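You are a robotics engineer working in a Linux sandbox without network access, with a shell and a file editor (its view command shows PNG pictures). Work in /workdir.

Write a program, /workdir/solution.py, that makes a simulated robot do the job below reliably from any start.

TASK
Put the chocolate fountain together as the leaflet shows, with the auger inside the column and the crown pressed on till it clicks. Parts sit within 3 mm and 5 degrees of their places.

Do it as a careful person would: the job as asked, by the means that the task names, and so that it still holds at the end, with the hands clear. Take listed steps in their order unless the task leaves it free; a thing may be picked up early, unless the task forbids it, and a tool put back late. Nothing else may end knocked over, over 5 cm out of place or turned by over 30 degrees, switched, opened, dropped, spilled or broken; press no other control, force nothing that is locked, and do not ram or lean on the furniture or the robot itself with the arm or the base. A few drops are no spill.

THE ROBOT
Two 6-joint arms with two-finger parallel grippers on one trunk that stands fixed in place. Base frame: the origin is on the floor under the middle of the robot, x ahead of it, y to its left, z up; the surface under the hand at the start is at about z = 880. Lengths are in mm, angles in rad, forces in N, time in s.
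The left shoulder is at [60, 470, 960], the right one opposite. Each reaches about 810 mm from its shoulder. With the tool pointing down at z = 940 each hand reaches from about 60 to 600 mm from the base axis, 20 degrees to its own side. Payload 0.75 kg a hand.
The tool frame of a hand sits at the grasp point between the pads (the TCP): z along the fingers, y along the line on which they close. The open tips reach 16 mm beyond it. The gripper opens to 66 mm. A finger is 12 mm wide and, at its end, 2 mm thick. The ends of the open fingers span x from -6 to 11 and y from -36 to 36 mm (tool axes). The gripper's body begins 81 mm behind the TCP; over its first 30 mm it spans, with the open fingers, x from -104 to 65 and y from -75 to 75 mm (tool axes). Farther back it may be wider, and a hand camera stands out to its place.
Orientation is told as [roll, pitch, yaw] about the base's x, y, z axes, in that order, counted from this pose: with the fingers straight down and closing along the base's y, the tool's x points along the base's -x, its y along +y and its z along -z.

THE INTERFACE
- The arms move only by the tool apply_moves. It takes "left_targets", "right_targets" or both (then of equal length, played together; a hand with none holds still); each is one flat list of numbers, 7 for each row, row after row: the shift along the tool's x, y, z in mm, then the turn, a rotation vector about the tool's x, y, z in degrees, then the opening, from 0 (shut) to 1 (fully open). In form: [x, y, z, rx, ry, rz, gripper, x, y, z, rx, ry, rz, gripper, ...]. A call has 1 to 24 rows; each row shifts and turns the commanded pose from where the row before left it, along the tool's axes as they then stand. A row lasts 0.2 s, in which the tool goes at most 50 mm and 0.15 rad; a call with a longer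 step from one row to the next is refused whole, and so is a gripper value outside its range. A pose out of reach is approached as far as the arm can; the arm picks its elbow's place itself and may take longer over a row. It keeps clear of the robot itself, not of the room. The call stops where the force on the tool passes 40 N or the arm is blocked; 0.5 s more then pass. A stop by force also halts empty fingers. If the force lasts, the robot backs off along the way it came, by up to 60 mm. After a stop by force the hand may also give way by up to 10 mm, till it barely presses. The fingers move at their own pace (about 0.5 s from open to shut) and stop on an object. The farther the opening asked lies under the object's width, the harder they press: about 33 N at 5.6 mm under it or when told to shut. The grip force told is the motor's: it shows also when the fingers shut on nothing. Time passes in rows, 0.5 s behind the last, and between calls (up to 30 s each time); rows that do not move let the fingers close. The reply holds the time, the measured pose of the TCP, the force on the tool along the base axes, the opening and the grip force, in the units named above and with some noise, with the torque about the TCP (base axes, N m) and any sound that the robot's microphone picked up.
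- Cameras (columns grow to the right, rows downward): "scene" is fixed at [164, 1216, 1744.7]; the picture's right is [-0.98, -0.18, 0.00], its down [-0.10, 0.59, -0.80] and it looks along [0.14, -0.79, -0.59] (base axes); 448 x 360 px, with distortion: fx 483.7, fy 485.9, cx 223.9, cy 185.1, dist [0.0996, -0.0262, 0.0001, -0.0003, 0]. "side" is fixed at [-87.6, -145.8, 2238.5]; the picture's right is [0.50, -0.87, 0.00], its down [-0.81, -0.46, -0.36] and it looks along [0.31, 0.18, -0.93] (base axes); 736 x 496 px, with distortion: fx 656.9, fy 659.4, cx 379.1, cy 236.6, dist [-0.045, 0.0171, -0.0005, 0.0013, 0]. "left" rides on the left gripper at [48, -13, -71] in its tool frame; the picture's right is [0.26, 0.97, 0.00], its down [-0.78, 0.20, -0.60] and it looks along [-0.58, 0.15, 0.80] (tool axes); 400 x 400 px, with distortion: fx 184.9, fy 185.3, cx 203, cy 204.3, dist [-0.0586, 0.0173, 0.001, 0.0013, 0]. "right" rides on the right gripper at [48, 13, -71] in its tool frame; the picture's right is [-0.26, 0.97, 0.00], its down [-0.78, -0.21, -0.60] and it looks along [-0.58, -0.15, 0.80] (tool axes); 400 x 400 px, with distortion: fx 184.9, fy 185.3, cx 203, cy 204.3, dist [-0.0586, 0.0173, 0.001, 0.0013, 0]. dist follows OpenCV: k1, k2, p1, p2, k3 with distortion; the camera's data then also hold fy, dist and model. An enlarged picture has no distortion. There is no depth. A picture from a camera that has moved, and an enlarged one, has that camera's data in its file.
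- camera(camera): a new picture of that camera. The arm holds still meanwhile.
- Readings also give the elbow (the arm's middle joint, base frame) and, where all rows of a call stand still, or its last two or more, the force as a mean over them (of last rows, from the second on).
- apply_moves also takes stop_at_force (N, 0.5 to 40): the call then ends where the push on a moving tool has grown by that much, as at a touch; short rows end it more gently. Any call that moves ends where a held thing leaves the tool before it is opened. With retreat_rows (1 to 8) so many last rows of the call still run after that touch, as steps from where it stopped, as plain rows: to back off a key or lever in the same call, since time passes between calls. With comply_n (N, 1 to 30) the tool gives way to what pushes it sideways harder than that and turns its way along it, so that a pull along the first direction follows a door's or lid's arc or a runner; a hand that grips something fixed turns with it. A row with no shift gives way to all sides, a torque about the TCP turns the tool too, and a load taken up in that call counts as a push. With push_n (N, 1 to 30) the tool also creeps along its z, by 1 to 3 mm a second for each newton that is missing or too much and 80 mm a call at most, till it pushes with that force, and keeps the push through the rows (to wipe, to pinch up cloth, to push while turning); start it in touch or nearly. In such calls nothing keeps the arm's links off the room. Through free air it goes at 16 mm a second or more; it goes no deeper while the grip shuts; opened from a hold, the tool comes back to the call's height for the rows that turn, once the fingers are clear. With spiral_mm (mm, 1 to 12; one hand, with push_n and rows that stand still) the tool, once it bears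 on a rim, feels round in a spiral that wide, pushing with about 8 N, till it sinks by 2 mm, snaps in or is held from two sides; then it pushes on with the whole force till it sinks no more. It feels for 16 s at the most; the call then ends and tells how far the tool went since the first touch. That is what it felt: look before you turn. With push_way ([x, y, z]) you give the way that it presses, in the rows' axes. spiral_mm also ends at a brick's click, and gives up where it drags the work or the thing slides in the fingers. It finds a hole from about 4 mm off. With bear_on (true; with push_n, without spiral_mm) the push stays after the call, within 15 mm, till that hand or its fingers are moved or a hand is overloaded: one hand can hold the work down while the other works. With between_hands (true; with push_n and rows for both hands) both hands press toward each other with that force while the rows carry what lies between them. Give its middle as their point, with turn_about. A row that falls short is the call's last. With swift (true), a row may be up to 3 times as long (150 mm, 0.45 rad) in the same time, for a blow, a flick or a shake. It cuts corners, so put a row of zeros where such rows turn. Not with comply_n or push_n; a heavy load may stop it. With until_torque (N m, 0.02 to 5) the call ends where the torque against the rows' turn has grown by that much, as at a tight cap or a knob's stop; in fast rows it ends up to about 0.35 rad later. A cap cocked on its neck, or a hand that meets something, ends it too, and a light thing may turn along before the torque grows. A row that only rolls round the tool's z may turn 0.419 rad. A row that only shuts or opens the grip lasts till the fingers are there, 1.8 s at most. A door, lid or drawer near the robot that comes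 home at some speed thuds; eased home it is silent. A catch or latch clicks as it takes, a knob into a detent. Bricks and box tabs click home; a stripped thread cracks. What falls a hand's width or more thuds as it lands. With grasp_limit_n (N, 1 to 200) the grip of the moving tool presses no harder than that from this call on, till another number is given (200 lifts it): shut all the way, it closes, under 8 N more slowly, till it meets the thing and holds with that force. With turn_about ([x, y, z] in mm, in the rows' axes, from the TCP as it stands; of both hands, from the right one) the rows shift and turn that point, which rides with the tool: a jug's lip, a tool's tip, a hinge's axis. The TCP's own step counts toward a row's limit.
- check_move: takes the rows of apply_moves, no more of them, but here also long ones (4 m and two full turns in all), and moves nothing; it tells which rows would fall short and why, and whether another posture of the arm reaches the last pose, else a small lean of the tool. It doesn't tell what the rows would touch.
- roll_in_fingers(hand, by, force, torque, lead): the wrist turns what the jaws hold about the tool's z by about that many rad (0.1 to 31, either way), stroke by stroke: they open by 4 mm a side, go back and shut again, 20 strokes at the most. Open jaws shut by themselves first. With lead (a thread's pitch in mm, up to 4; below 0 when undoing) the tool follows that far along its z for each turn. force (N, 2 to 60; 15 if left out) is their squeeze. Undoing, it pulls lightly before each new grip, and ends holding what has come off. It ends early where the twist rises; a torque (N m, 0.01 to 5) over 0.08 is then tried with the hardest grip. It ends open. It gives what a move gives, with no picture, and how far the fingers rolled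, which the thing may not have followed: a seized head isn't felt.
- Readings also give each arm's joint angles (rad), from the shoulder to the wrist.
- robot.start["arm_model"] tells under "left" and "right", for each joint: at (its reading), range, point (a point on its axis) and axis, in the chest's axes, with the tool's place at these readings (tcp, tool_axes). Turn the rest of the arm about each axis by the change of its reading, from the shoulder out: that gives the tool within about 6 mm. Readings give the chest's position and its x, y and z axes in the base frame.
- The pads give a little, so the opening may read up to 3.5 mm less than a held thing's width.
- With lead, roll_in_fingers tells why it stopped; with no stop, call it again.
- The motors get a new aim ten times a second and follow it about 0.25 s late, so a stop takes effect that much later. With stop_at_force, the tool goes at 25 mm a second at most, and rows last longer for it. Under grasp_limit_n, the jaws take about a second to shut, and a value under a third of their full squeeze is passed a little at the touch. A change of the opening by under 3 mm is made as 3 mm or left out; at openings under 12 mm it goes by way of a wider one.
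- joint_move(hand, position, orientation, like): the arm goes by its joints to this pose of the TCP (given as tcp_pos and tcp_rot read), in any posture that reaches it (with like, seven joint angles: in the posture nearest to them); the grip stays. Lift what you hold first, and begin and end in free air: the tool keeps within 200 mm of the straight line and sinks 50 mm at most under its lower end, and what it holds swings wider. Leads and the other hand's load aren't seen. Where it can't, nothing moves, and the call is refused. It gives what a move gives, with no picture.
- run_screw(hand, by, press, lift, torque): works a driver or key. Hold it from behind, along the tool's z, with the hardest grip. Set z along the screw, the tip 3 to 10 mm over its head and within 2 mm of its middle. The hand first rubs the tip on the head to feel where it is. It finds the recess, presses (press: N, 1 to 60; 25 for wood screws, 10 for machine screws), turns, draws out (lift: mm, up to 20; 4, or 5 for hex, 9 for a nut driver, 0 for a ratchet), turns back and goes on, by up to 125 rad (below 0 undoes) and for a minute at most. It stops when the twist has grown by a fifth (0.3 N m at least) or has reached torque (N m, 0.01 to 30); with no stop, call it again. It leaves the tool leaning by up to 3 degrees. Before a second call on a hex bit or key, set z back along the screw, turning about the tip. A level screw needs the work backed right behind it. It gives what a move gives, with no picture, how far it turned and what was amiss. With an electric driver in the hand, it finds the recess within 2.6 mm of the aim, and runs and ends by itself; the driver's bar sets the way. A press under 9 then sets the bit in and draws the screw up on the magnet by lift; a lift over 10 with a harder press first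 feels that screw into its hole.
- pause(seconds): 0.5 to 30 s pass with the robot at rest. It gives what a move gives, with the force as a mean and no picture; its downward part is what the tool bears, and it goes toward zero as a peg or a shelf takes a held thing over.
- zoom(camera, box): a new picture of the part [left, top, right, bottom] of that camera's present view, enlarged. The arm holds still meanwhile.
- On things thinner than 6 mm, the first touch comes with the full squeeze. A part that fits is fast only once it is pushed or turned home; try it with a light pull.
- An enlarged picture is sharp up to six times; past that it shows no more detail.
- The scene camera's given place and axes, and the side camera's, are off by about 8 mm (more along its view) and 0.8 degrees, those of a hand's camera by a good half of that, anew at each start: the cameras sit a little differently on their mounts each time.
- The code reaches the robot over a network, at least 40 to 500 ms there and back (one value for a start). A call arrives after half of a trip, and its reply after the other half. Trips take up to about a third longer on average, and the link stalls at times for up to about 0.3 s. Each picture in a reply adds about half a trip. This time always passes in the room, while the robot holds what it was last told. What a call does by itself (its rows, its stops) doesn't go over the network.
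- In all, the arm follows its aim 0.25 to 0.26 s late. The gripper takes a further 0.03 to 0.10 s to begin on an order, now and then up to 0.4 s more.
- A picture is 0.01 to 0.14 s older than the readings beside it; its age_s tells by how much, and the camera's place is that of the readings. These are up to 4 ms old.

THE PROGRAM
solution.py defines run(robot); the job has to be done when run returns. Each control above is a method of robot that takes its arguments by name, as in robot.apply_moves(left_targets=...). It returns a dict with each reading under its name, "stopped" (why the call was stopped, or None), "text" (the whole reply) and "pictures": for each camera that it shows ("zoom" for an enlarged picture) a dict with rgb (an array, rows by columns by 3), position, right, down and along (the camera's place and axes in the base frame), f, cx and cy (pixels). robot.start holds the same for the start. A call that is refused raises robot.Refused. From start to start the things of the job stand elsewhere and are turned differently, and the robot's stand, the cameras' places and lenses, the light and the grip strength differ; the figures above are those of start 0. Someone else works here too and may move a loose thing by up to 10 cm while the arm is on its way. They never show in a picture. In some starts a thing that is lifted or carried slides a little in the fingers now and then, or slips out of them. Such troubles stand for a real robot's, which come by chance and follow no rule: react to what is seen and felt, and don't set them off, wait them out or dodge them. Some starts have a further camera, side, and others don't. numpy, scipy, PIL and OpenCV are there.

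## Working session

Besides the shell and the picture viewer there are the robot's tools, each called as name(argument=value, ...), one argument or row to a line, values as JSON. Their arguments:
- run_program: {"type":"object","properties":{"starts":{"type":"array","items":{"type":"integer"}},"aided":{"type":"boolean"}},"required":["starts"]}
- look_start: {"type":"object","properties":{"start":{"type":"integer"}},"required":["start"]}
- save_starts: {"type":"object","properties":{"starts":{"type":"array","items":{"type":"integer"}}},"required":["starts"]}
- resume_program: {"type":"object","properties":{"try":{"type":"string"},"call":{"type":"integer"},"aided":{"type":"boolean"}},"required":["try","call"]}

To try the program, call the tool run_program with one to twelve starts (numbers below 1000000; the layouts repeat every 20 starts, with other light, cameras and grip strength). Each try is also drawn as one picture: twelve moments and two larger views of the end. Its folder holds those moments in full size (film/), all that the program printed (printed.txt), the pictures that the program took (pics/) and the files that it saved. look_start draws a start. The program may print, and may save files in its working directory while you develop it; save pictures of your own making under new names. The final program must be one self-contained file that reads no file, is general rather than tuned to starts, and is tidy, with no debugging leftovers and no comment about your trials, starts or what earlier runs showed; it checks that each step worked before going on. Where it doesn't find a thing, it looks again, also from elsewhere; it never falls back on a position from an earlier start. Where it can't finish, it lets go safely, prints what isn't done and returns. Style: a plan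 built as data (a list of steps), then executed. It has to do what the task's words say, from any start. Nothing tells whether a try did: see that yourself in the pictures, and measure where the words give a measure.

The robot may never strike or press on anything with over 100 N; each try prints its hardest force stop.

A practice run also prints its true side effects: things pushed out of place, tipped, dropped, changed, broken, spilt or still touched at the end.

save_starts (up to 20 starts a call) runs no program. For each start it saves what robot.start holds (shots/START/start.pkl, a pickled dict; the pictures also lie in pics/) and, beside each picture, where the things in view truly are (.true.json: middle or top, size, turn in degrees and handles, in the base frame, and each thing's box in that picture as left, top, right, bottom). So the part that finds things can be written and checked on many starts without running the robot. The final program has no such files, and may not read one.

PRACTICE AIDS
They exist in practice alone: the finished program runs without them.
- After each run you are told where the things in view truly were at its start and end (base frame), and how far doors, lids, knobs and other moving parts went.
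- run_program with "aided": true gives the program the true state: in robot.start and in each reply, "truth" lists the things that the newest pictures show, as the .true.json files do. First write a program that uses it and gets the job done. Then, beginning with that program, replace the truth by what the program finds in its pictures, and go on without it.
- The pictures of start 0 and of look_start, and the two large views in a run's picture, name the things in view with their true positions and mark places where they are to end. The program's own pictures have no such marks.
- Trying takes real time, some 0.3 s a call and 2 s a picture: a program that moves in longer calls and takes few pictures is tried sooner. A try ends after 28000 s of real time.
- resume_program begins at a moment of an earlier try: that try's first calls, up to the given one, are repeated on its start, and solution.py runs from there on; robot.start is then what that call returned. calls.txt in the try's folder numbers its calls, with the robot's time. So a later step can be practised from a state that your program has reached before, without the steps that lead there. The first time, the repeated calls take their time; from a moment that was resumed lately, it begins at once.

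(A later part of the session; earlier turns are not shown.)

```bash
cd /workdir/dev/src; cat g_cell.py x_fault.py z_dbg.py
```

```text
# ------------------------------------------------------------------------------------------------ looking and moving

class Cell:
    """The robot in its workplace: moves clear of what it knows, and looks for what it doesn't."""

    def __init__(self, robot):
        self.robot = robot
        self.arms = self.left, self.right = Arm(robot, 'left'), Arm(robot, 'right')
        self.world = World(self.arms)
        self.site, self.trays, self.keep_out = None, NOTHING, NOTHING

    def other(self, arm):
        return self.right if arm is self.left else self.left

    def known(self):
        return [name for name in SHAPES if self.world.knows(name)]

    def load(self, arm):
        return next((name for name in self.known() if self.world.parent[name] == arm.name), None)

    def clearance(self, arm, T, near=(), load=None, opening=None, alone=False):
        """Room round the arm at these tool poses. Fingers and load don't count against the things named as near."""
        world, other = self.world, self.other(arm)
        held = self.load(arm)
        name, grasp = load or (held, world.relative(arm.name, held)[0] if held else None)
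        body = ball_solids(balls(arm, T, arm.opening if opening is None else opening))
        things = {part: part_solids(SHAPES[part], world[part]) for part in self.known() if part != name}
        top = world['counter'][2, 3] + (0 if len(self.known()) == len(SHAPES) else 180)
        things['counter'] = np.vstack([box_solids(np.array([((200, -1500, 0), (1500, 1500, top))])), self.trays])
        things['leaflet'] = self.keep_out
        if not alone:
            things['arm'] = ball_solids(balls(other, world[other.name], other.opening) + [0, 0, 0, 25])
        far, close = (np.vstack([NOTHING] + [things[key] for key in things if (key in near) == side])
                      for side in (False, True))
        least = np.minimum(distance(body, far), distance(body[..., 8:, :], close) + 4)
        return np.minimum(least, distance(part_solids(SHAPES[name], T @ grasp), far)) if name else least

    def run_through(self, arm, corners, pace, **options):
        path, last, before = [], self.world[arm.name], arm.q
        for T in corners:
            path.append(between(last, T, pace, ease=True))
            last = T
        try:
            arm.follow(self.world.motor_angles(arm, np.concatenate(path)), **options)
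        finally:
            self.world.moved(arm, norm(arm.q - before))

    def straight(self, arm, T, pace=12):
        self.run_through(arm, [T], pace)

    def reaches(self, arm, T):
        """Travels to a pose clear of all things, if there is a way."""
        corners = route(arm, self.world[arm.name], T, lambda poses: self.clearance(arm, poses))
        if corners is not None:
            self.run_through(arm, corners, 24 if self.load(arm) else 34)
        return corners is not None

    def travel(self, arm, T):
        if not self.reaches(arm, T):
            raise Trouble(f'the {arm.name} arm has no clear way')

    def home_in(self, arm, T, within=.5):
        """Corrects the hand's pose till it is within so many mm, 0.3 degrees counting as one."""
        for _ in range(3):
            d = gap(self.world[arm.name], T)
            if max(norm(d[3:]), norm(d[:3]) / (.6 * DEG)) < within:
                break
            self.straight(arm, T)

    def park(self, arm):
        T = pose(heading(-.1 * arm.side, 55 * DEG), (330, 440 * arm.side, 1230))
        if norm(gap(self.world[arm.name], T)[3:]) > 30:
            self.travel(arm, T)

    def face(self, arm, target, reach, dip, swing=0, roll=0, lift=2, avoid=NOTHING):
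        """Brings the hand's camera to where it sees the target, as near as may be to this distance and attitude."""
        ways = np.array(list(itertools.product((0, -30, 40, 80, 130), (0, -10, 10, -20, 20, 32),
                                               (0, -15, 15, -30, 30, -45, 45))), float)
        R = heading(arm.bearing(target) + (swing + ways[:, 2]) * DEG, (dip + ways[:, 1]) * DEG) @ spin(2, roll * DEG)
        T = pose(R, target) @ pose(p=np.outer(reach + 71 + ways[:, 0], [np.tan(lift * DEG), 0, -1]) - [48, 0, -71])
        room = np.minimum(self.clearance(arm, T), distance(ball_solids(balls(arm, T, 66)), avoid) - 25)
        other = self.other(arm)
        sight = target + (carry(T, np.array([[48., 0, -71]])) - target) * np.linspace(.35, .9, 8)[:, None]
        blinds = [ball_solids(balls(other, self.world[other.name], other.opening))]
        blinds += [part_solids(SHAPES[name], self.world[name]) for name in self.known()
                   if norm(self.world[name][:2, 3] - target[:2]) > 25]
        blind = np.maximum(40 - distance(solids(sight), np.vstack(blinds)), 0)
        cost = abs(ways) @ [.2, .8, .6] + blind + 1000 * ((room < 20) | (arm.leeway(T) < .02))
        for best in np.argsort(cost)[:4]:
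            if cost[best] < 1000 and self.reaches(arm, T[best]):
                return True
        return False

    def shoot(self, arm, box):
        """An enlarged picture from the hand, with all that may stand before the parts in it."""
        world, other = self.world, self.other(arm)
        reply = self.robot.zoom(camera=arm.name, box=[int(edge) for edge in box])
        arm.listen(reply)
        picture = reply['pictures']['zoom']
        told = pose(np.column_stack([picture[axis] for axis in ('right', 'down', 'along')]), picture['position'])
        if arm.mount is None:
            arm.mount = inv(arm.chain(arm.q)[0]) @ told
            world.put(arm.eye, arm.name, arm.mount, spread(.5, .5, 4.5, 8))
        arm.q = arm.angles(told @ inv(arm.mount))
        view, back = View(picture), inv(world[arm.eye])
        view.arm, view.fingers = arm, [carry(back @ world[arm.name], block) for block in Fingers(arm.opening).blocks]
        cover = balls(other, world[other.name], other.opening)
        view.balls = np.column_stack([carry(back, cover[:, :3]), cover[:, 3] + 1])
        return view

    def frame_on(self, arm, points, margin):
        """The square of the hand camera's picture that holds these points, or None."""
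        lens = self.robot.start['pictures'][arm.name]
        size, seen = lens['rgb'].shape[0], carry(inv(self.world[arm.eye]), points)
        flat = np.clip(seen[:, :2] / np.maximum(seen[:, 2:], 5), -1.3, 1.3)
        r2 = (flat ** 2).sum(1, keepdims=True)
        pixels = lens['f'] * flat * (1 + lens['dist'][0] * r2 + lens['dist'][1] * r2 ** 2) + [lens['cx'], lens['cy']]
        low, high = np.clip(pixels.min(0), 0, size), np.clip(pixels.max(0), 0, size)
        if (high - low).min() < 4:
            return None
        side = int(np.clip((high - low).max() + 2 * margin * lens['f'] / np.median(norm(seen, axis=1)), 66, size))
        corner = np.int32(np.clip((low + high - side) / 2, 0, size - side))
        return [*corner, *corner + side]

    def screen(self, view, name):
        """Readies a view for one part: the fingers and all other parts may hide it."""
        view.cover(view.fingers)
        view.bodies = []
        for part in self.known():
            T = self.world.relative(view.arm.eye, part)[0]
            if part != name and (view.shows(view.project(carry(T, SHAPES[part].hull))).any() or norm(T[:3, 3]) < 150):
                view.bodies.append((SHAPES[part], inv(T)))

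    def see(self, view, name, shape=None, least=.42, count=40, accord=0):
        """Matches a known part in the view and learns from it. The match has to have the least support, from so many
        points, and this accord of the edges' directions."""
        if shape is None:
            shape = SHAPES[name]
            self.screen(view, name)
        T, L = self.world.relative(view.arm.eye, name)
        S = L @ self.world.P @ L.T + np.diag(2 * self.world.FLOOR) ** 2
        for _ in range(3):
            match = view.match(shape, T, S)
            if match and match.support >= least and match.count >= count:
                if not accord or view.sweep(shape, match.pose, S, 0)[0] >= accord:
                    self.world.fuse(view.arm.eye, name, match)
                    return True
        return False

    def picture_of(self, arm, points, margin):
        box = self.frame_on(arm, points, margin)
        return box and self.shoot(arm, box)

    def look(self, arm, names, margin=10, **demands):
        """Takes one picture of these parts; gives the names of those that were seen."""
        view = self.picture_of(arm, np.vstack([carry(self.world[name], SHAPES[name].hull) for name in names]), margin)
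        return [name for name in names if view and self.see(view, name, **demands)]

    def pick_out(self, arm, name, parent, poses, least):
        """Matches a part from each of these rough poses, and keeps the best match if it is a good one."""
        world, shape = self.world, SHAPES[name]
        view = self.picture_of(arm, carry(np.array(poses), shape.hull).reshape(-1, 3), 14)
        if not view:
            return False
        self.screen(view, name)
        S = covariance(spread(5, 90 if isinstance(shape, Screw) else 1, 3, 5), shape.height / 2)
        matches = [view.match(shape, inv(world[arm.eye]) @ T, S) for T in poses]
        best = max((m for m in matches if m and m.count >= 30), key=lambda m: m.support, default=None)
        if not best or best.support < least:
            return False
        world.put(name, parent, world.relative(parent, arm.eye)[0] @ best.pose, spread(2, 10, 4, 4))
        return self.see(view, name, least=least, count=24)

    def count_turns(self, arm, name):
        """A flight looks alike from turn to turn: shifts the part by the whole turns at which its ends fit best."""
        world, shape = self.world, SHAPES[name]
        view = self.picture_of(arm, carry(world[name], shape.hull), 50)
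        self.screen(view, name)
        T, S = world.relative(arm.eye, name)[0], covariance(3 * world.FLOOR)

        def merit(rise):
            match = view.refine(shape, T @ shift(z=rise), T @ shift(z=rise), S)
            return match.support - .04 * bool(rise) if match else -1
        world.rest[name] = world.rest[name] @ shift(z=max(shape.pitch * np.array([0, 1, -1, -2, -3, -4]), key=merit))

    def calibrate_hand(self, arm):
        """Finds from the fingers' outline how the camera sits on its mount."""
        fits = 0
        for grip in (.6, .8, 1):
            arm.open_to(grip)
            arm.read(self.robot.pause(seconds=.5))
            fits += self.see(self.shoot(arm, (90, 110, 310, 330)), arm.name, Fingers(arm.opening), .82)
        return fits > 1

    def guesses(self, view, name):
        """Poses at which a part may stand upright in the view, the likeliest first."""
        world, shape = self.world, SHAPES[name]
        eye, floor = world[view.arm.eye], world['counter'][2, 3] + 3
        self.screen(view, name)
        found = []
        for pixel in itertools.product(*(np.linspace(35, size - 35, 5) for size in view.size)):
            ray = eye[:3, :3] @ np.r_[(pixel - view.centre) / view.f, 1]
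            foot = eye[:3, 3] + ray * (floor + shape.height / 2 - eye[2, 3]) / min(ray[2], -.01) - shape.middle
            if norm(foot - eye[:3, 3]) < 750 and view.shows(np.array(pixel)):
                for twist in range(0, 360, 90) if isinstance(shape, Screw) else [0]:
                    T = inv(eye) @ pose(spin(2, twist * DEG), foot)
                    found.append(view.sweep(shape, T, np.diag(spread(0, 0, 50, 0) ** 2), 46))
        chosen = []
        for score, T in sorted(found, key=lambda result: -result[0]):
            T = eye @ T
            taken = [(world[part], SHAPES[part].bulk[0, 0]) for part in self.known()] + [(G, 0) for G in chosen]
            if score > .38 and all(norm(T[:2, 3] - G[:2, 3]) > radius + .7 * shape.radius for G, radius in taken):
                chosen.append(T)
        return chosen[:3]

    def stand(self, name, T):
        """Takes a part to stand on the counter at about this pose."""
        world = self.world
        doubt = spread(.15, 60 if isinstance(SHAPES[name], Screw) else 2, 4, 2.5)
        if name == 'base':
            T, doubt = shift(z=world['counter'][2, 3] - T[2, 3]) @ T, spread(.05, .1, 10, .05)
        world.put(name, 'counter', inv(world['counter']) @ T, doubt)

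    def confirm(self, arm, name, T):
        """Takes a close look at a guess, and keeps the part if it stands there."""
        self.stand(name, T)
        self.world.loosen(name, spread(0, 0, 11, 0))
        if not self.look(arm, [name], 14, least=.48, count=70, accord=.42):
            self.world.forget(name)
        return self.world.knows(name)

    def scan(self, arm, names):
        """Searches the free part of the hand camera's picture for the parts that are not known."""
        for box in ((90, 0, 310, 220), (0, 0, 220, 220), (180, 0, 400, 220)):
            missing = [name for name in names if not self.world.knows(name)]
            view = self.shoot(arm, box) if missing else None
            for name in missing:
                any(self.confirm(arm, name, T) for T in self.guesses(view, name))

    def search(self, names, spots):
        """Scans these spots on the counter, then again from other sides, till the parts are known."""
        for (dip, swing, reach), spot in itertools.product(((62, 0, 290), (48, 25, 260), (78, -25, 270)), spots):
            if all(map(self.world.knows, names)):
                return
            arm = min(self.arms, key=lambda arm: norm(arm.shoulder[:2] - spot[:2]))
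            if swing < 0 and norm(self.other(arm).shoulder[:2] - spot[:2]) < 700:
                arm = self.other(arm)
            self.park(self.other(arm))
            if self.face(arm, spot, reach, dip, swing * arm.side):
                self.scan(arm, names)
        missing = [name for name in names if not self.world.knows(name)]
        if missing:
            raise Trouble('not found: ' + ', '.join(missing))

    def find_parts(self, names, first=()):
        offsets = ((-50, 240), (-50, -250), (130, 100), (-110, 0), (100, 280), (40, -120), (-50, 400), (-50, -400))
        self.search(names, [*first, *(self.site + (x, y, 30) for x, y in offsets)])

    def mark_site(self):
        self.site = self.world['base'][:3, 3]
        self.trays, self.keep_out = box_solids(TRAYS + self.site), box_solids(KEEP_OUT + self.site)

    def survey(self):
        """Calibrates both arms on the base, then finds the other parts."""
        world = self.world
        for arm in self.arms:
            self.park(arm)
            if not self.calibrate_hand(arm):
                self.face(arm, np.array([400., 250 * arm.side, 900]), 300, 70)
                if not self.calibrate_hand(arm):
                    raise Trouble(f'the {arm.name} camera does not show the fingers')
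        self.search(['base'], [np.array([x, y, 920.]) for x, y in ((440, 50), (440, -150), (440, 250), (560, 50))])
        self.mark_site()
        for arm in sorted(self.arms, key=lambda arm: norm(world[arm.name][:3, 3] - self.site)):
            self.park(self.other(arm))
            for reach, dip, swing, roll in ((240, 60, 0, 0), (260, 38, 0, 20), (190, 75, 30, 0), (240, 45, -25, -20)):
                if self.face(arm, world['base'][:3, 3] + 55 * UP, reach, dip, swing * arm.side, roll * arm.side):
                    self.look(arm, ['base'], margin=22)
        self.mark_site()
        self.find_parts(list(SHAPES))


_F = dict(done=set())
@_wrap(Handler, 'lift')
def _(old, s, rise):
    name, arm = s.hold.part, s.hold.arm
    rng = _F.setdefault('rng', np.random.default_rng(int(abs(s.robot.start['left_tcp_pos'][0]) * 10)))
    first = name not in _F['done']; _F['done'].add(name)
    if first and name == 'auger':
        h = rng.choice([16, 25, 33, 41]); old(s, h); log('FAULT auger drops', h)
        try: s.robot.apply_moves(**{arm.name + '_targets': [0, 0, 0, 0, 0, 0, 29 / 66] * 2 + [0.] * 21})
        except s.robot.Refused: pass
        arm.read(s.robot.pause(seconds=.5)); log('FAULT opening', arm.opening)
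        return old(s, 50 - h)
    old(s, rise)
    if first and name in ('basin', 'medium tier'):
        a = rng.uniform(0, 7); d = rng.uniform(25, 70 if name == 'basin' else 45) * np.array([np.cos(a), np.sin(a), 0]); log('FAULT base belief', d)
        s.world.rest['base'] = shift(*d) @ s.world.rest['base']; s.site = s.site + d


# ===================================================== development only
import time as _time, pickle as _pickle, traceback as _tb, copy as _copy
np.set_printoptions(precision=2, suppress=True, linewidth=220)
_LOG = open('log.txt', 'w'); _D = dict(pic=0, calls=0, truth={}, clock=0., cmd={}, moves=[], sees=[], t0=_time.process_time())
_print = print
def log(*a): _print('%6.1f c%-3d' % (_D['clock'], _D['calls']), *a, file=_LOG, flush=True)
def print(*a): _print(*a); log('PRINT', *a)
class _Robot:
    def __init__(s, r):
        s._r, s.start, s.Refused = r, r.start, r.Refused; s._took(r.start)
    def _took(s, r):
        _D['clock'] = r.get('clock', _D['clock']); T = r.get('truth') or []
        for t in (T['things'] if isinstance(T, dict) else T):
            if 'fountain' in t['name']: _D['truth'][t['name'].replace('fountain ', '')] = (t, _D['calls'])
    def __getattr__(s, n):
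        f = getattr(s._r, n)
        def call(**k):
            r = f(**k); _D['calls'] += 1; s._took(r)
            if n == 'zoom': _D['pic'] += 1; _D['last_rgb'] = r['pictures']['zoom']['rgb']
            if n == 'apply_moves':
                for h in ('left', 'right'):
                    if h + '_targets' in k:
                        _D['moves'].append((h, np.reshape(k[h + '_targets'], (-1, 7)), {a: b for a, b in r.items() if a not in ('pictures', 'truth')}))
                extra = [l for l in r['text'].split('\n') if not l.startswith(('clock', 'left_', 'right_', 'chest', 'truth', 'left joints allow', 'right joints allow')) and l]
                if r['stopped'] or extra: log('TEXT', r['stopped'], ' | '.join(extra)[:300])
            return r
        return call
def _err(w, name):
    if name not in _D['truth'] or _D['truth'][name][1] != _D['calls']: return ''
    t = _D['truth'][name][0]; T = w[name]
    return 'err %s lean %.1f/%s' % (np.round(carry(T, SHAPES[name].middle[None])[0] - t['centre'], 1), lean(T) / DEG, t.get('tilt'))
def _wrap(cls, name):
    def deco(f):
        old = getattr(cls, name); setattr(cls, name, lambda *a, **k: f(old, *a, **k))
    return deco
@_wrap(Cell, 'shoot')
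def _(old, s, arm, box):
    v = old(s, arm, box); v.n = _D['calls']; v.pic = _D['pic']; v.box = [int(b) for b in box]; return v
@_wrap(View, 'match')
def _(old, v, shape, prior, S):
    m = old(v, shape, prior, S); _D['m'] = (m, prior, S); return m
@_wrap(Cell, 'see')
def _(old, s, v, name, *a, **k):
    _D['m'] = None; r = old(s, v, name, *a, **k)
    if not _D['m']: return r
    m, prior, S = _D['m']; d = gap(prior, m.pose) if m else np.zeros(6)
    key = {id(x): n for n, x in SHAPES.items()}
    _D['sees'].append(dict(n=v.n, pic=v.pic, q={a.name: a.q.copy() for a in s.arms}, truth={k: t for k, (t, c) in _D['truth'].items() if c == _D['calls']}, arm=v.arm.name, name=name, f=v.f, centre=v.centre, fingers=v.fingers if name in SHAPES else [], balls=v.balls, bodies=[(key[id(a)], b) for a, b in v.bodies], prior=prior, S=S, pose=m and m.pose, support=m and m.support, ok=bool(r), opening=v.arm.opening, post=s.world.relative(v.arm.eye, name)[0], parent=str(s.world.parent.get(name))))
    log('  see#%d' % (len(_D['sees']) - 1), v.arm.name[0], name, 'box', v.box[2] - v.box[0], 'ok' if r else 'NO', m and '%.2f n%d' % (m.support, m.count), 'd', np.round(d[:2] / DEG, 1), np.round(d[3:], 1), 'chi %.0f' % (d @ solve(S, d)), _err(s.world, name) if name in SHAPES else '')
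    return r
@_wrap(Cell, 'run_through')
def _(old, s, arm, corners, pace, **k):
    try: old(s, arm, corners, pace, **k)
    finally:
        T = s.world[arm.name]; G = corners[-1]
        log('  move', arm.name[0], len(corners), 'to', np.round(G[:3, 3]), 'off', np.round(T[:3, 3] - G[:3, 3], 1), '%.1fdeg' % (norm(gap(T, G)[:3]) / DEG), 'bias', np.round(arm.bias[:, :3].T.ravel() * 1000).astype(int), 'F', arm.reply[arm.name + '_contact_force'], 'w', arm.opening)
@_wrap(Cell, 'confirm')
def _(old, s, arm, name, T):
    r = old(s, arm, name, T); log('   cand', name, np.round(T[:2, 3]), r, 'TRUE' if name in _D['truth'] and norm(T[:2, 3] - _D['truth'][name][0]['centre'][:2]) < 30 else ''); return r
@_wrap(Handler, 'choose')
def _(old, s, name, end):
    _state(s, 'choose ' + name); hold, spot = old(s, name, end)
    log('HOLD', hold.part, hold.arm.name, tuple(hold.grip), 'cost %.0f dip %.0f yaws %.0f %.0f' % (hold.cost, hold.dip / DEG, hold.pick_yaw / DEG, hold.place_yaw / DEG), spot, 'at', s.world[hold.part][:3, 3]); return hold, spot
@_wrap(Cell, 'pick_out')
def _(old, s, arm, name, *a):
    r = old(s, arm, name, *a); log('PICKOUT', name, r); return r
def _off(s, seat): return '%s lean %.1f' % (s.world.relative(seat.host, seat.part)[0][:3, 3] - seat.height * UP, s.offset(seat)[2])
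@_wrap(Fitter, 'inspect')
def _(old, s, seat):
    r = old(s, seat); log('   insp', _off(s, seat), '' if r else 'UNSEEN'); return r
@_wrap(Cell, 'count_turns')
def _(old, s, arm, name):
    A = s.world[name]; old(s, arm, name); d = gap(A, s.world[name])[5]
    if abs(d) > 1: log('TURNS', d)
@_wrap(Fitter, 'find_fountain')
def _(old, s):
    log('FOUNTAIN', s.site); old(s); log('FOUNTAIN', s.site)
@_wrap(Fitter, 'lower')
def _(old, s, seat):
    a = _off(s, seat); old(s, seat); log('LOWER', seat.part, a, '->', _off(s, seat))
@_wrap(Handler, 'feel')
def _(old, s):
    name = s.hold.part; A = s.world.relative(s.hold.arm.name, name)[0]; old(s); B = s.world.relative(s.hold.arm.name, name)[0]
    if lean(A, B) > 2 * DEG or norm(A[:3, 3] - B[:3, 3]) > 2.5: log('SLID', name, B[:3, 3] - A[:3, 3], '%.1fdeg' % (lean(A, B) / DEG))
@_wrap(Fitter, 'advance')
def _(old, s, seat):
    old(s, seat); log('BROUGHT', seat.part, _off(s, seat), 'from base', s.world.relative('base', seat.part)[0][:2, 3], 'truth', _D['truth'].get(seat.part, ({},))[0].get('centre'))
@_wrap(Arm, 'command')
def _(old, s, T):
    try: old(s, T)
    finally: log('  cmd', T[:3, 3], s.reply[s.name + '_tcp_pos'], s.reply[s.name + '_tcp_rot'], s.reply[s.name + '_contact_force'], s.opening, s.reply.get('heard'))
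@_wrap(Fitter, 'press')
def _(old, s, seat):
    a = s.hold.arm; p = np.array(a.reply[a.name + '_tcp_pos']); old(s, seat); log('PRESS', a.reply[a.name + '_tcp_pos'] - p, a.reply[a.name + '_contact_force'], s.clicked(seat))
def _state(c, tag):
    w = c.world; k = lambda n: ('ARM', n.name) if isinstance(n, Arm) else n
    _D.setdefault('states', []).append(_copy.deepcopy(dict(tag=tag, call=_D['calls'], x=w.x, P=w.P, slot={k(n): v for n, v in w.slot.items()}, parent={k(n): k(v) for n, v in w.parent.items()}, rest={k(n): v for n, v in w.rest.items()},
        arms=[{a: v for a, v in vars(arm).items() if a not in ('robot', 'reply')} for arm in c.arms], hold=c.hold and tuple(c.hold._replace(arm=c.hold.arm.name, grip=tuple(c.hold.grip))),
        other={a: v for a, v in vars(c).items() if a not in ('robot', 'arms', 'left', 'right', 'world', 'hold')}, goal=_D.get('goal'))))
_route = route
def route(arm, start, goal, clearance):
    _D['goal'] = (arm.name, goal); return _route(arm, start, goal, clearance)
@_wrap(Cell, '__init__')
def _(old, s, robot):
    old(s, robot); _D['cell'] = s
@_wrap(Trouble, '__init__')
def _(old, s, *a):
    old(s, *a); log('TROUBLE', *a); _state(_D['cell'], a[0])
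_run = run
def run(robot):
    try: _run(_Robot(robot))
    except Exception: print(_tb.format_exc())
    w = _D['cell'].world
    for arm in _D['cell'].arms: log(arm.name, 'offsets', w.x[w.slot[arm]] / DEG, 'sd', np.sqrt(np.diag(w.P))[w.slot[arm]] / DEG)
    for n in _D['cell'].known(): log(n, w[n][:3, 3], 'lean %.1f' % (lean(w[n]) / DEG), 'truth', _D['truth'].get(n, ({},))[0].get('centre'))
    _print('cpu %.0f calls %d pics %d clock %.0f' % (_time.process_time() - _D['t0'], _D['calls'], _D['pic'], _D['clock']))
    _pickle.dump({k: _D[k] for k in ('moves', 'sees', 'states')}, open('dbg.pkl', 'wb'))
```

```bash
cd /workdir/dev/src; cat h_job.py; cat ../sm.sh
```

```text
# ---------------------------------------------------------------------------------------------------------- handling

Grip = namedtuple('Grip', 'height width dip')
Hold = namedtuple('Hold', 'cost part arm grip dip pick_yaw place_yaw')

PINCH = np.array([3.4, 0, 8])
STAND_OFF, HOVER = 70, 15
GRIPS = {
    'basin': [Grip(13, 49, 62)],
    'auger': [Grip(57, 25.5, 38), Grip(88, 25.5, 38), Grip(120, 25.5, 38)],
    'column': [Grip(75, 47.4, 25), Grip(112, 41, 25), Grip(35, 56, 25)],
    'large tier': [Grip(30.5, 55, 36)],
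    'medium tier': [Grip(28.5, 48.6, 36)],
    'small tier': [Grip(26.5, 42.2, 38)],
    'crown': [Grip(23, 56, 42)],
}


def gripping(foot, grip, yaw, dip):
    """The tool's pose when it holds an upright part whose foot is here."""
    return pose(heading(yaw, dip), foot + grip.height * UP) @ shift(*-PINCH)


class Handler(Cell):
    """Picks parts up, carries them and sets them down."""

    def __init__(self, robot):
        super().__init__(robot)
        self.stack, self.vacated = ['base'], []
        self.hold, self.handled, self.troubles = None, None, 0

    def stack_top(self):
        return max(self.world[name][2, 3] + SHAPES[name].height for name in self.stack)

    def over_stack(self, point):
        return norm((point - self.site)[:2]) < 45

    def spots(self, name):
        """Level places with room for a part: where parts stood that are about as wide, or wider."""
        return [spot for spot, radius in self.vacated if SHAPES[name].radius <= max(radius, 42)]

    def attitudes(self, arm, name, grip, dips, foot):
        """For each dip, the cost and the yaw of the best way to handle a part with its foot here, and over there."""
        near, rise = (self.stack, self.stack_top() + HOVER - foot[2]) if self.over_stack(foot) else (['counter'], 50)
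        swings = np.arange(-84, 85, 7)
        yaws = arm.bearing(foot) + swings * DEG
        T = gripping(foot, grip, yaws, dips[:, None])
        lifted, backed = np.array([shift(z=rise * share) @ T for share in (0, .5, 1)]), T @ shift(z=-STAND_OFF)
        leeway = np.minimum(arm.leeway(lifted).min(0), arm.leeway(backed))
        able = leeway > -.08
        T, lifted, backed = T[able], lifted[:, able], backed[able]
        own = distance(ball_solids(balls(arm, T, 0))[..., 8:, :], part_solids(SHAPES[name], shift(*foot))) + 4
        room = np.full(able.shape, -10.)
        room[able] = np.min([*self.clearance(arm, lifted, near, (name, inv(T) @ shift(*foot)), 66, True), own,
                             self.clearance(arm, backed, near, (name, inv(backed) @ shift(*foot)), 66, True)], 0)
        cost = .1 * abs(swings) + 50 * np.exp(-room / 6) + 40 * np.exp(-leeway / .08)
        cost = np.where(room > -5, cost + DICE.uniform(0, 2 * self.troubles, cost.shape), np.inf)
        return cost.min(1), yaws[cost.argmin(1)]

    def best_hold(self, name, end):
        """The best way for one arm to take a part from where it stands to this place of its foot."""
        holds = []
        for arm, (rank, grip) in itertools.product(self.arms, enumerate(GRIPS[name])):
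            dips = (grip.dip + np.arange(-20, 29, 4)) * DEG
            pick_costs, pick_yaws = self.attitudes(arm, name, grip, dips, self.world[name][:3, 3])
            place_costs, place_yaws = self.attitudes(arm, name, grip, dips, end)
            costs = pick_costs + place_costs + .5 * abs(dips / DEG - grip.dip) + 12 * rank
            best = costs.argmin()
            holds.append(Hold(costs[best], name, arm, grip, dips[best], pick_yaws[best], place_yaws[best]))
        return min(holds, key=lambda hold: hold.cost)

    def choose(self, name, end):
        """The hold for the next move. If the part is hard to bring to its end in one go, it or a neighbour goes to a
        vacated spot first; that spot is given too."""
        world, direct = self.world, self.best_hold(name, end)
        options = [(direct.cost, direct, None)]
        loose = [part for part in self.known() if part not in self.stack]
        for part in sorted(loose, key=lambda part: norm((world[part] - world[name])[:2, 3]))[:4]:
            for spot in self.spots(part) if min(option[0] for option in options) > 45 else ():
                first = self.best_hold(part, spot)
                if first.cost < direct.cost:
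                    with world.supposing(part, shift(*spot)):
                        options.append((first.cost + self.best_hold(name, end).cost + 15, first, spot))
        cost, hold, spot = min(options, key=lambda option: option[0])
        if cost == np.inf:
            raise Trouble(f'no arm can bring the {name} to its seat')
        return hold, spot

    def go(self, arm, T, then=()):
        """Travels to a pose, with the other arm out of the way of it and of the poses that follow."""
        other = self.other(arm)
        needed = ball_solids(balls(arm, np.array([T, *then]), 66))
        if distance(needed, ball_solids(balls(other, self.world[other.name], 66))).min() < 55:
            self.park(other)
        if not self.reaches(arm, T):
            self.park(other)
            self.travel(arm, T)

    def take(self, hold):
        arm, name, world = hold.arm, hold.part, self.world

        def goal(back):
            return gripping(world[name][:3, 3], hold.grip, hold.pick_yaw, hold.dip) @ shift(z=-back)
        arm.grip = min(1, (hold.grip.width + 26) / 66)
        self.go(arm, goal(STAND_OFF), [goal(0)])
        self.hold, self.handled = hold, name
        world.loosen(name, spread(.1, 30, 5, .5))
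        for back, within in ((34, 1.5), (0, 1.5), (0, 1)):
            if not self.look(arm, [name]):
                raise Trouble(f'the {name} is not where it was')
            self.home_in(arm, goal(back), within)
        foot = world[name][:3, 3]
        if not self.over_stack(foot) and all(norm(foot - spot) > 15 for spot in self.spots(name)):
            self.vacated.append((foot, SHAPES[name].radius))
        arm.open_to(0)
        world.hand_over(name, arm.name, spread(1, 3, 1, .5))
        if not -5 < arm.opening - hold.grip.width < 2.5:
            raise Trouble(f'the {name} is not between the fingers')
        self.lift(50)
        self.feel()

    def lift(self, rise):
        """Raises the held part by so much, or clear of the stack if it is on it."""
        arm, foot = self.hold.arm, self.world[self.hold.part][:3, 3]
        if self.over_stack(foot):
            rise = max(self.stack_top() + HOVER - foot[2], 0)
        self.straight(arm, shift(z=rise) @ self.world[arm.name])

    def feel(self):
        """Finds how the held part sits in the fingers: about as before, or else slid down by some way."""
        arm, name, world = self.hold.arm, self.hold.part, self.world
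        pinch = carry(world.relative(name, arm.name)[0], PINCH[None])[0, 2]
        world.loosen(name, spread(.7, 2, .4, 2), pinch)
        if not self.look(arm, [name], least=.5, count=24):
            top = max(z for radius, z in SHAPES[name].profile if radius < Fingers.radius)
            poses = [world[name] @ shift(z=-drop) for drop in np.arange(0, max(top - pinch, 0) + 6, 10)]
            if not self.pick_out(arm, name, arm.name, poses, .38):
                raise Trouble(f'the {name} does not show in the hand')
        if isinstance(SHAPES[name], Screw):
            self.count_turns(arm, name)

    def carrying(self, foot):
        """The tool's pose that brings the held part to this pose of its foot, at the hold's yaw."""
        T = foot @ inv(self.world.relative(self.hold.arm.name, self.hold.part)[0])
        swing = self.hold.place_yaw - np.arctan2(-T[0, 1], T[1, 1])
        return foot @ pose(spin(2, swing)) @ inv(foot) @ T

    def set_down(self, spot, height):
        """Brings the held part to this height over a spot, lowers it till the counter stops it, and lets go."""
        arm, name, world = self.hold.arm, self.hold.part, self.world
        if norm(world[name][:2, 3] - spot[:2]) > 40:
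            self.go(arm, self.carrying(shift(*spot + 50 * UP)))
            with suppress(Trouble):
                self.feel()
        self.home_in(arm, self.carrying(shift(*spot + height * UP)), 1.5)
        while height > -12 and world[name][2, 3] - spot[2] - height < 6:
            height -= 3
            self.run_through(arm, [self.carrying(shift(*spot + height * UP))], 4, free=False)
        self.let_go('counter')
        self.stand(name, pose(righted(world[name], UP)[:3, :3], spot))
        if not self.look(arm, [name]):
            raise Trouble(f'the {name} does not stand where it was set down')

    def let_go(self, parent):
        """Opens the fingers and draws the hand back."""
        hold, arm, world = self.hold, self.hold.arm, self.world
        arm.relax()
        arm.open_to(max(arm.grip, min(1, (hold.grip.width + 22) / 66)))
        if self.load(arm):
            world.hand_over(hold.part, parent, spread(1, 5, 1, 1))
        self.hold = None
        for up, back in ((8, STAND_OFF), (30, 40), (50, 0)):
            T = shift(z=up) @ world[arm.name] @ shift(z=-back)
            if arm.leeway(T) > -.1:
                return self.straight(arm, T)

    def put_back(self):
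        """Stands the held part on the best of the vacated spots."""
        hold, world = self.hold, self.world
        self.lift(12)
        with suppress(Trouble):
            self.feel()
        foot, options = world[hold.part][:3, 3], []
        for spot in self.spots(hold.part):
            (cost,), (yaw,) = self.attitudes(hold.arm, hold.part, hold.grip, np.array([hold.dip]), spot)
            options.append((cost + norm((spot - foot)[:2]), yaw, spot))
        _, yaw, spot = min(options, key=lambda option: option[0])
        self.hold = hold._replace(place_yaw=yaw)
        self.set_down(spot, np.clip(foot[2] - spot[2], 10, 50))


# ----------------------------------------------------------------------------------------------------------- the job

# A part's foot ends at a height over its host's foot. The fit is close over the last mm of the way, given as entry.
Seat = namedtuple('Seat', 'part host height entry clicks', defaults=[False])


class Fitter(Handler):
    """Sets parts on their seats."""

    def foot_of(self, seat):
        return carry(self.world[seat.host], seat.height * UP[None])[0]

    def above(self, seat, rise):
        """The tool's pose that holds the part this high over its seat."""
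        return self.carrying(self.world[seat.host] @ shift(z=seat.height + rise))

    def offset(self, seat):
        """How far a part is from its seat: sideways, upward, and its lean in degrees."""
        T = self.world.relative(seat.host, seat.part)[0]
        return norm(T[:2, 3]), T[2, 3] - seat.height, lean(T) / DEG

    def seated(self, seat):
        side, rise, tilt = self.offset(seat)
        return side < 2.5 and abs(rise) < 2.7 and tilt < 4

    def clicked(self, seat):
        return seat.clicks and any(arm.clicked for arm in self.arms)

    def watch(self, arm, seat, avoid=NOTHING):
        """Brings a hand's camera to where it sees the part meet its host."""
        target, swing = self.foot_of(seat) + 10 * UP, DICE.uniform(-8, 8) * min(self.troubles, 3)
        return self.face(arm, target, 120 + .8 * SHAPES[seat.part].radius, 36, swing, lift=15, avoid=avoid)

    def inspect(self, seat):
        """Looks with both hands at the held part and at what it is to fit on; tells whether that was seen."""
        arm, below = self.hold.arm, list(dict.fromkeys([self.stack[-1], seat.host]))
        self.feel()
        for part in self.stack[1:]:
            self.world.loosen(part, spread(.05, .5, .2, .02))
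        seen = self.look(self.other(arm), below + [seat.part]) + self.look(arm, below)
        return any(part in seen for part in below)

    def line_up(self, seat):
        """Centres the held part just over the close fit."""
        for _ in range(4):
            self.straight(self.hold.arm, self.above(seat, seat.entry + 5), 6)
            self.inspect(seat)
            side, _, tilt = self.offset(seat)
            if side < .7 and tilt < .8:
                return

    def lower(self, seat):
        """Lowers the held part in short steps, till it is down or stays behind."""
        rise = seat.entry + 5
        while rise > -5 and self.offset(seat)[1] > 1.2:
            step, before = 3 if rise > seat.entry - 5 else np.clip(rise - 1, 2, 10), self.offset(seat)[1]
            rise -= step
            self.run_through(self.hold.arm, [self.above(seat, rise)], 4, free=rise > seat.entry)
            now = self.offset(seat)[1]
            if now - rise > 7 or now - rise > 2.5 and before - now < .4 * step:
                break
        self.inspect(seat)

    def approach(self, seat):
        """Brings the held part over the stack, with the other hand looking on; tells whether the stack is there."""
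        arm = self.hold.arm
        hover = self.stack_top() + HOVER - self.foot_of(seat)[2]
        way = np.array([self.above(seat, hover), self.above(seat, 0), self.above(seat, 0) @ shift(z=-STAND_OFF)])
        if arm.leeway(way).min() < -.2 or self.clearance(arm, way[:2], self.stack, alone=True).min() < -7:
            raise Trouble(f'the {seat.part} sits badly in the fingers')
        self.go(arm, way[0], way)
        self.watch(self.other(arm), seat, ball_solids(balls(arm, way, 66)).reshape(-1, 8))
        self.home_in(arm, self.above(seat, hover), 2)
        return self.inspect(seat)

    def insert(self, seat):
        hover = self.offset(seat)[1]
        for rise in np.linspace(hover, seat.entry + 5, int((hover - seat.entry) / 40) + 2)[1:-1]:
            self.home_in(self.hold.arm, self.above(seat, rise), 2)
            self.inspect(seat)
        for _ in range(6):
            self.line_up(seat)
            self.lower(seat)
            if self.offset(seat)[1] < 2.7 or self.clicked(seat):
                return
        raise Trouble(f'the {seat.part} hangs up')

    def press(self, seat):
        """Presses the held part straight down, harder and harder till it clicks. The hand is kept from giving way."""
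        arm = self.hold.arm
        start = arm.chain(arm.q)[0]
        for _ in range(36):
            if self.clicked(seat) or arm.reply[arm.name + '_contact_force'][2] > 34:
                return
            now = arm.chain(arm.q)[0]
            arm.command(shift(*(start - now)[:2, 3], -3) @ arm.chain(arm.aim)[0] @ pose(turn(gap(now, start)[:3])))

    def advance(self, seat):
        """Brings the part onto its seat, or makes a move that opens the way for that."""
        hold, spot = self.choose(seat.part, self.foot_of(seat))
        self.take(hold)
        if spot is not None:
            return self.set_down(spot, 10)
        if not self.approach(seat):
            self.put_back()
            return self.find_fountain()
        for arm in self.arms:
            arm.clicked = False
        self.insert(seat)
        if seat.clicks:
            self.press(seat)
        self.let_go(seat.host)
        if not [arm for arm in self.arms if self.look(arm, [seat.part])]:
            raise Trouble(f'the {seat.part} does not show on its seat')

    def find_fountain(self):
        """Finds the base anew while it is bare, and else looks at the stack from both sides."""
        if self.stack == ['base']:
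            self.world.forget('base')
            self.find_parts(['base'], [self.site + 40 * UP])
        else:
            self.world.loosen('base', spread(0, 0, 20, 0))
        for arm in self.arms:
            self.park(self.other(arm))
            if self.face(arm, self.world['base'][:3, 3] + 70 * UP, 280, 45):
                self.look(arm, self.stack[::-1], 60, least=.5)
        self.site = self.world['base'][:3, 3]

    def take_stock(self, seat):
        """Frees the working hand, and finds the part that was last handled: on the stack, or else on the counter."""
        world, name, hold = self.world, self.handled, self.hold
        if hold:
            hold.arm.read(self.robot.pause(seconds=1))
            if self.load(hold.arm) and hold.arm.opening > 8 and not (self.seated(seat) or self.clicked(seat)):
                return self.put_back()
            self.let_go('counter')
        last = [np.r_[world[name][:2, 3], self.site[2] + 30]] if world.knows(name) else []
        if name == seat.part and all(map(self.over_stack, last)):
            poses = [world[seat.host] @ shift(z=seat.height + rise) for rise in range(0, seat.entry + 10, 9)]
            for arm in self.arms:
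                if self.watch(arm, seat) and self.pick_out(arm, name, seat.host, poses, .48):
                    return
        world.forget(name)
        self.find_parts([name], last)

    def fit(self, seat):
        """Works on one part till it is seen on its seat. After a trouble it takes stock and goes on from there."""
        name, world, upset = seat.part, self.world, False
        self.handled, self.troubles = name, 0
        for _ in range(16):
            try:
                if upset or self.clicked(seat):
                    self.take_stock(seat)
                else:
                    self.advance(seat)
                upset = False
            except Trouble as why:
                if not world.knows('base'):
                    raise
                print(f'Taking stock: {why}.')
                self.troubles, upset = self.troubles + 1, True
            if not upset and self.seated(seat) and self.clicked(seat) == seat.clicks:
                twist = gap(world[seat.host], world[name])[2]
                world.put(name, seat.host, pose(spin(2, twist), seat.height * UP),
                          spread(1 if name == 'auger' else .15, 10, .4, .3))
                return self.stack.append(name)
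        raise Trouble(f'the {name} does not get onto its seat')

    def withdraw(self):
        """Puts down what a hand may still hold, and takes both hands clear of the fountain."""
        if self.hold and self.load(self.hold.arm):
            with suppress(Trouble):
                self.put_back()
        if self.hold:
            self.let_go('counter')
        for arm in self.arms:
            self.park(arm)


Step = namedtuple('Step', 'text action arguments', defaults=[()])
PLAN = [
    Step('find the base and the parts', Fitter.survey),
    Step('set the basin on the base', Fitter.fit, [Seat('basin', 'base', 72, 22)]),
    Step('set the auger on the drive pin', Fitter.fit, [Seat('auger', 'base', 94, 18)]),
    Step('set the column over the auger', Fitter.fit, [Seat('column', 'basin', 3, 18)]),
    Step('slide the large tier on', Fitter.fit, [Seat('large tier', 'column', 33.5, 40)]),
    Step('slide the medium tier on', Fitter.fit, [Seat('medium tier', 'column', 76.4, 38)]),
    Step('slide the small tier on', Fitter.fit, [Seat('small tier', 'column', 116.3, 41)]),
    Step('press the crown on till it clicks', Fitter.fit, [Seat('crown', 'column', 160, 12, clicks=True)]),
    Step('take the hands clear', Fitter.withdraw),
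]


def run(robot):
    fitter = Fitter(robot)
    for number, step in enumerate(PLAN):
        try:
            step.action(fitter, *step.arguments)
        except Trouble as why:
            print(f'Stopped: {why}. Not done: ' + '; '.join(left.text for left in PLAN[number:]) + '.')
            with suppress(Trouble):
                fitter.withdraw()
            return
    print('The fountain is put together.')
#!/bin/bash
# summary of runs: sm.sh PATTERN dirs
p=$1; shift
for d in "$@"; do echo "== $d"; grep -E "$p" $d/log.txt | grep -v "joints allow" | cut -c1-170 | head -${N:-30}; done
```

```bash
cd /workdir/runs; N=28 ../dev/sm.sh "FAULT|TURNS|FOUNTAIN|UNSEEN|SLID|PICKOUT|TROUBLE|TEXT [^N]" 020_start*
```

```text
== 020_start201
  80.9 c76  TROUBLE the basin is not where it was
 106.4 c93  FAULT base belief [ 1.44 31.89  0.  ]
 123.6 c102    insp [ 1.54 -2.04 55.1 ] lean 0.3 UNSEEN
 165.3 c131 FOUNTAIN [392.17 138.35 878.05]
 184.8 c140 FOUNTAIN [389.6  106.89 879.49]
 247.7 c191 FAULT auger drops 16
 250.6 c193 FAULT opening 23.6
 252.4 c196 TURNS -16.17244416515541
 252.4 c196 SLID auger [14.51 -2.41 10.99] 1.6deg
 428.9 c365 FAULT base belief [ -2.19 -34.06   0.  ]
 443.9 c375    insp [  1.41   1.01 110.13] lean 0.5 UNSEEN
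 489.4 c406 FOUNTAIN [387.41  72.82 879.49]
 503.2 c411 FOUNTAIN [388.66 106.42 880.52]
== 020_start204
 100.7 c88  FAULT base belief [36.    2.88  0.  ]
 100.7 c89  TROUBLE the basin sits badly in the fingers
 138.8 c118 TROUBLE no arm can bring the basin to its seat
 146.9 c122 TROUBLE no arm can bring the basin to its seat
 150.2 c125 TROUBLE no arm can bring the basin to its seat
 153.5 c128 TROUBLE no arm can bring the basin to its seat
 156.8 c131 TROUBLE no arm can bring the basin to its seat
 160.2 c134 TROUBLE no arm can bring the basin to its seat
 163.4 c137 TROUBLE no arm can bring the basin to its seat
 166.7 c140 TROUBLE the basin does not get onto its seat
== 020_start209
 115.2 c85  FAULT base belief [-60.48  11.03   0.  ]
 129.3 c93     insp [-0.15 -1.1  55.  ] lean 0.2 UNSEEN
 180.0 c123 FOUNTAIN [383.34  57.6  878.41]
 201.6 c132 FOUNTAIN [443.35  47.07 879.  ]
 287.3 c194 FAULT auger drops 41
 290.9 c196 FAULT opening 23.6
 292.3 c199 PICKOUT auger True
 292.3 c200 TURNS 1.2478352038849607
 292.3 c200 SLID auger [32.48 -0.7  24.95] 0.5deg
 521.4 c367 FAULT base belief [ 15.81 -21.14   0.  ]
 532.9 c375    insp [  1.28   0.5  110.52] lean 0.3 UNSEEN
 580.5 c405 FOUNTAIN [459.17  25.93 879.  ]
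 595.9 c411 FOUNTAIN [441.93  45.78 880.22]
== 020_start212
 111.0 c86  FAULT base belief [-11.42  45.28   0.  ]
 126.4 c92  SLID basin [ 3.62 -0.03  7.61] 0.2deg
 126.4 c94     insp [-0.32 -0.39 45.6 ] lean 0.4 UNSEEN
 176.8 c125 FOUNTAIN [377.65 142.63 878.48]
 198.9 c134 FOUNTAIN [388.13  97.4  879.73]
 277.2 c189 FAULT auger drops 41
 280.8 c191 FAULT opening 23.7
 282.3 c194 TURNS -32.48683924148179
 282.3 c194 SLID auger [31.11 -0.15 25.35] 0.5deg
 481.2 c344 FAULT base belief [ 25.21 -20.72   0.  ]
 505.8 c359    insp [-2.85  1.08 85.92] lean 2.0 UNSEEN
 511.0 c361 SLID medium tier [-0.76  0.95 -1.71] 3.0deg
 511.0 c363    insp [-3.94 -0.07 84.17] lean 3.3 UNSEEN
 516.2 c366 PICKOUT medium tier True
 516.2 c366 SLID medium tier [ 0.74  0.55 -1.89] 5.2deg
 522.8 c372    insp [-8.33 -2.75 85.84] lean 3.3 UNSEEN
 527.0 c373 TEXT stopped in row 6 (right hand): the force on the tool passed its limit at 40 N (the readings are from after the stop); the commanded pose is now the measu
 527.0 c373 TROUBLE the right arm stopped: stopped in row 6 (right hand): the force on the tool passed its limit at 40 N (the readings are from after the stop); the comma
 538.1 c379 SLID medium tier [ 3.   -1.    1.59] 2.2deg
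 585.1 c409    insp [ -6.9    3.66 106.78] lean 0.8 UNSEEN
 595.7 c415 PICKOUT medium tier True
 595.7 c415 SLID medium tier [ 8.18 -0.41  7.49] 3.8deg
 610.8 c423 FOUNTAIN [413.35  76.67 879.73]
 629.6 c430 FOUNTAIN [386.16  97.06 881.21]
 635.2 c432 TROUBLE the medium tier is not where it was
 668.0 c457 TROUBLE the medium tier is not where it was
 703.0 c475 TROUBLE the medium tier is not where it was
 746.7 c503 TROUBLE the medium tier is not where it was
== 020_start213
 104.0 c75  FAULT base belief [-28.07 -22.56   0.  ]
 118.9 c84     insp [ 1.88  0.9  53.99] lean 0.3 UNSEEN
 168.8 c115 FOUNTAIN [359.31  21.69 877.14]
 189.6 c124 FOUNTAIN [387.38  44.87 878.08]
 303.4 c229 FAULT auger drops 41
 306.9 c231 FAULT opening 23.7
 308.3 c234 PICKOUT auger True
 308.3 c235 TURNS 1.1879014806712576
 308.3 c235 SLID auger [34.69 -2.22 24.29] 1.5deg
 517.3 c407 FAULT base belief [ -7.49 -26.91   0.  ]
 526.9 c414    insp [ -0.94   0.76 111.55] lean 0.1 UNSEEN
 572.2 c443 FOUNTAIN [379.89  17.96 878.08]
 586.9 c449 FOUNTAIN [385.28  43.93 879.94]
== 020_start218
 104.4 c87  FAULT base belief [59.81  2.73  0.  ]
 104.4 c88  TROUBLE the basin sits badly in the fingers
 143.1 c117 TROUBLE no arm can bring the basin to its seat
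 151.2 c121 TROUBLE no arm can bring the basin to its seat
 154.8 c124 TROUBLE no arm can bring the basin to its seat
 158.5 c127 TROUBLE no arm can bring the basin to its seat
 162.1 c130 TROUBLE no arm can bring the basin to its seat
 165.6 c133 TROUBLE no arm can bring the basin to its seat
 169.2 c136 TROUBLE no arm can bring the basin to its seat
 172.9 c139 TROUBLE the basin does not get onto its seat
```

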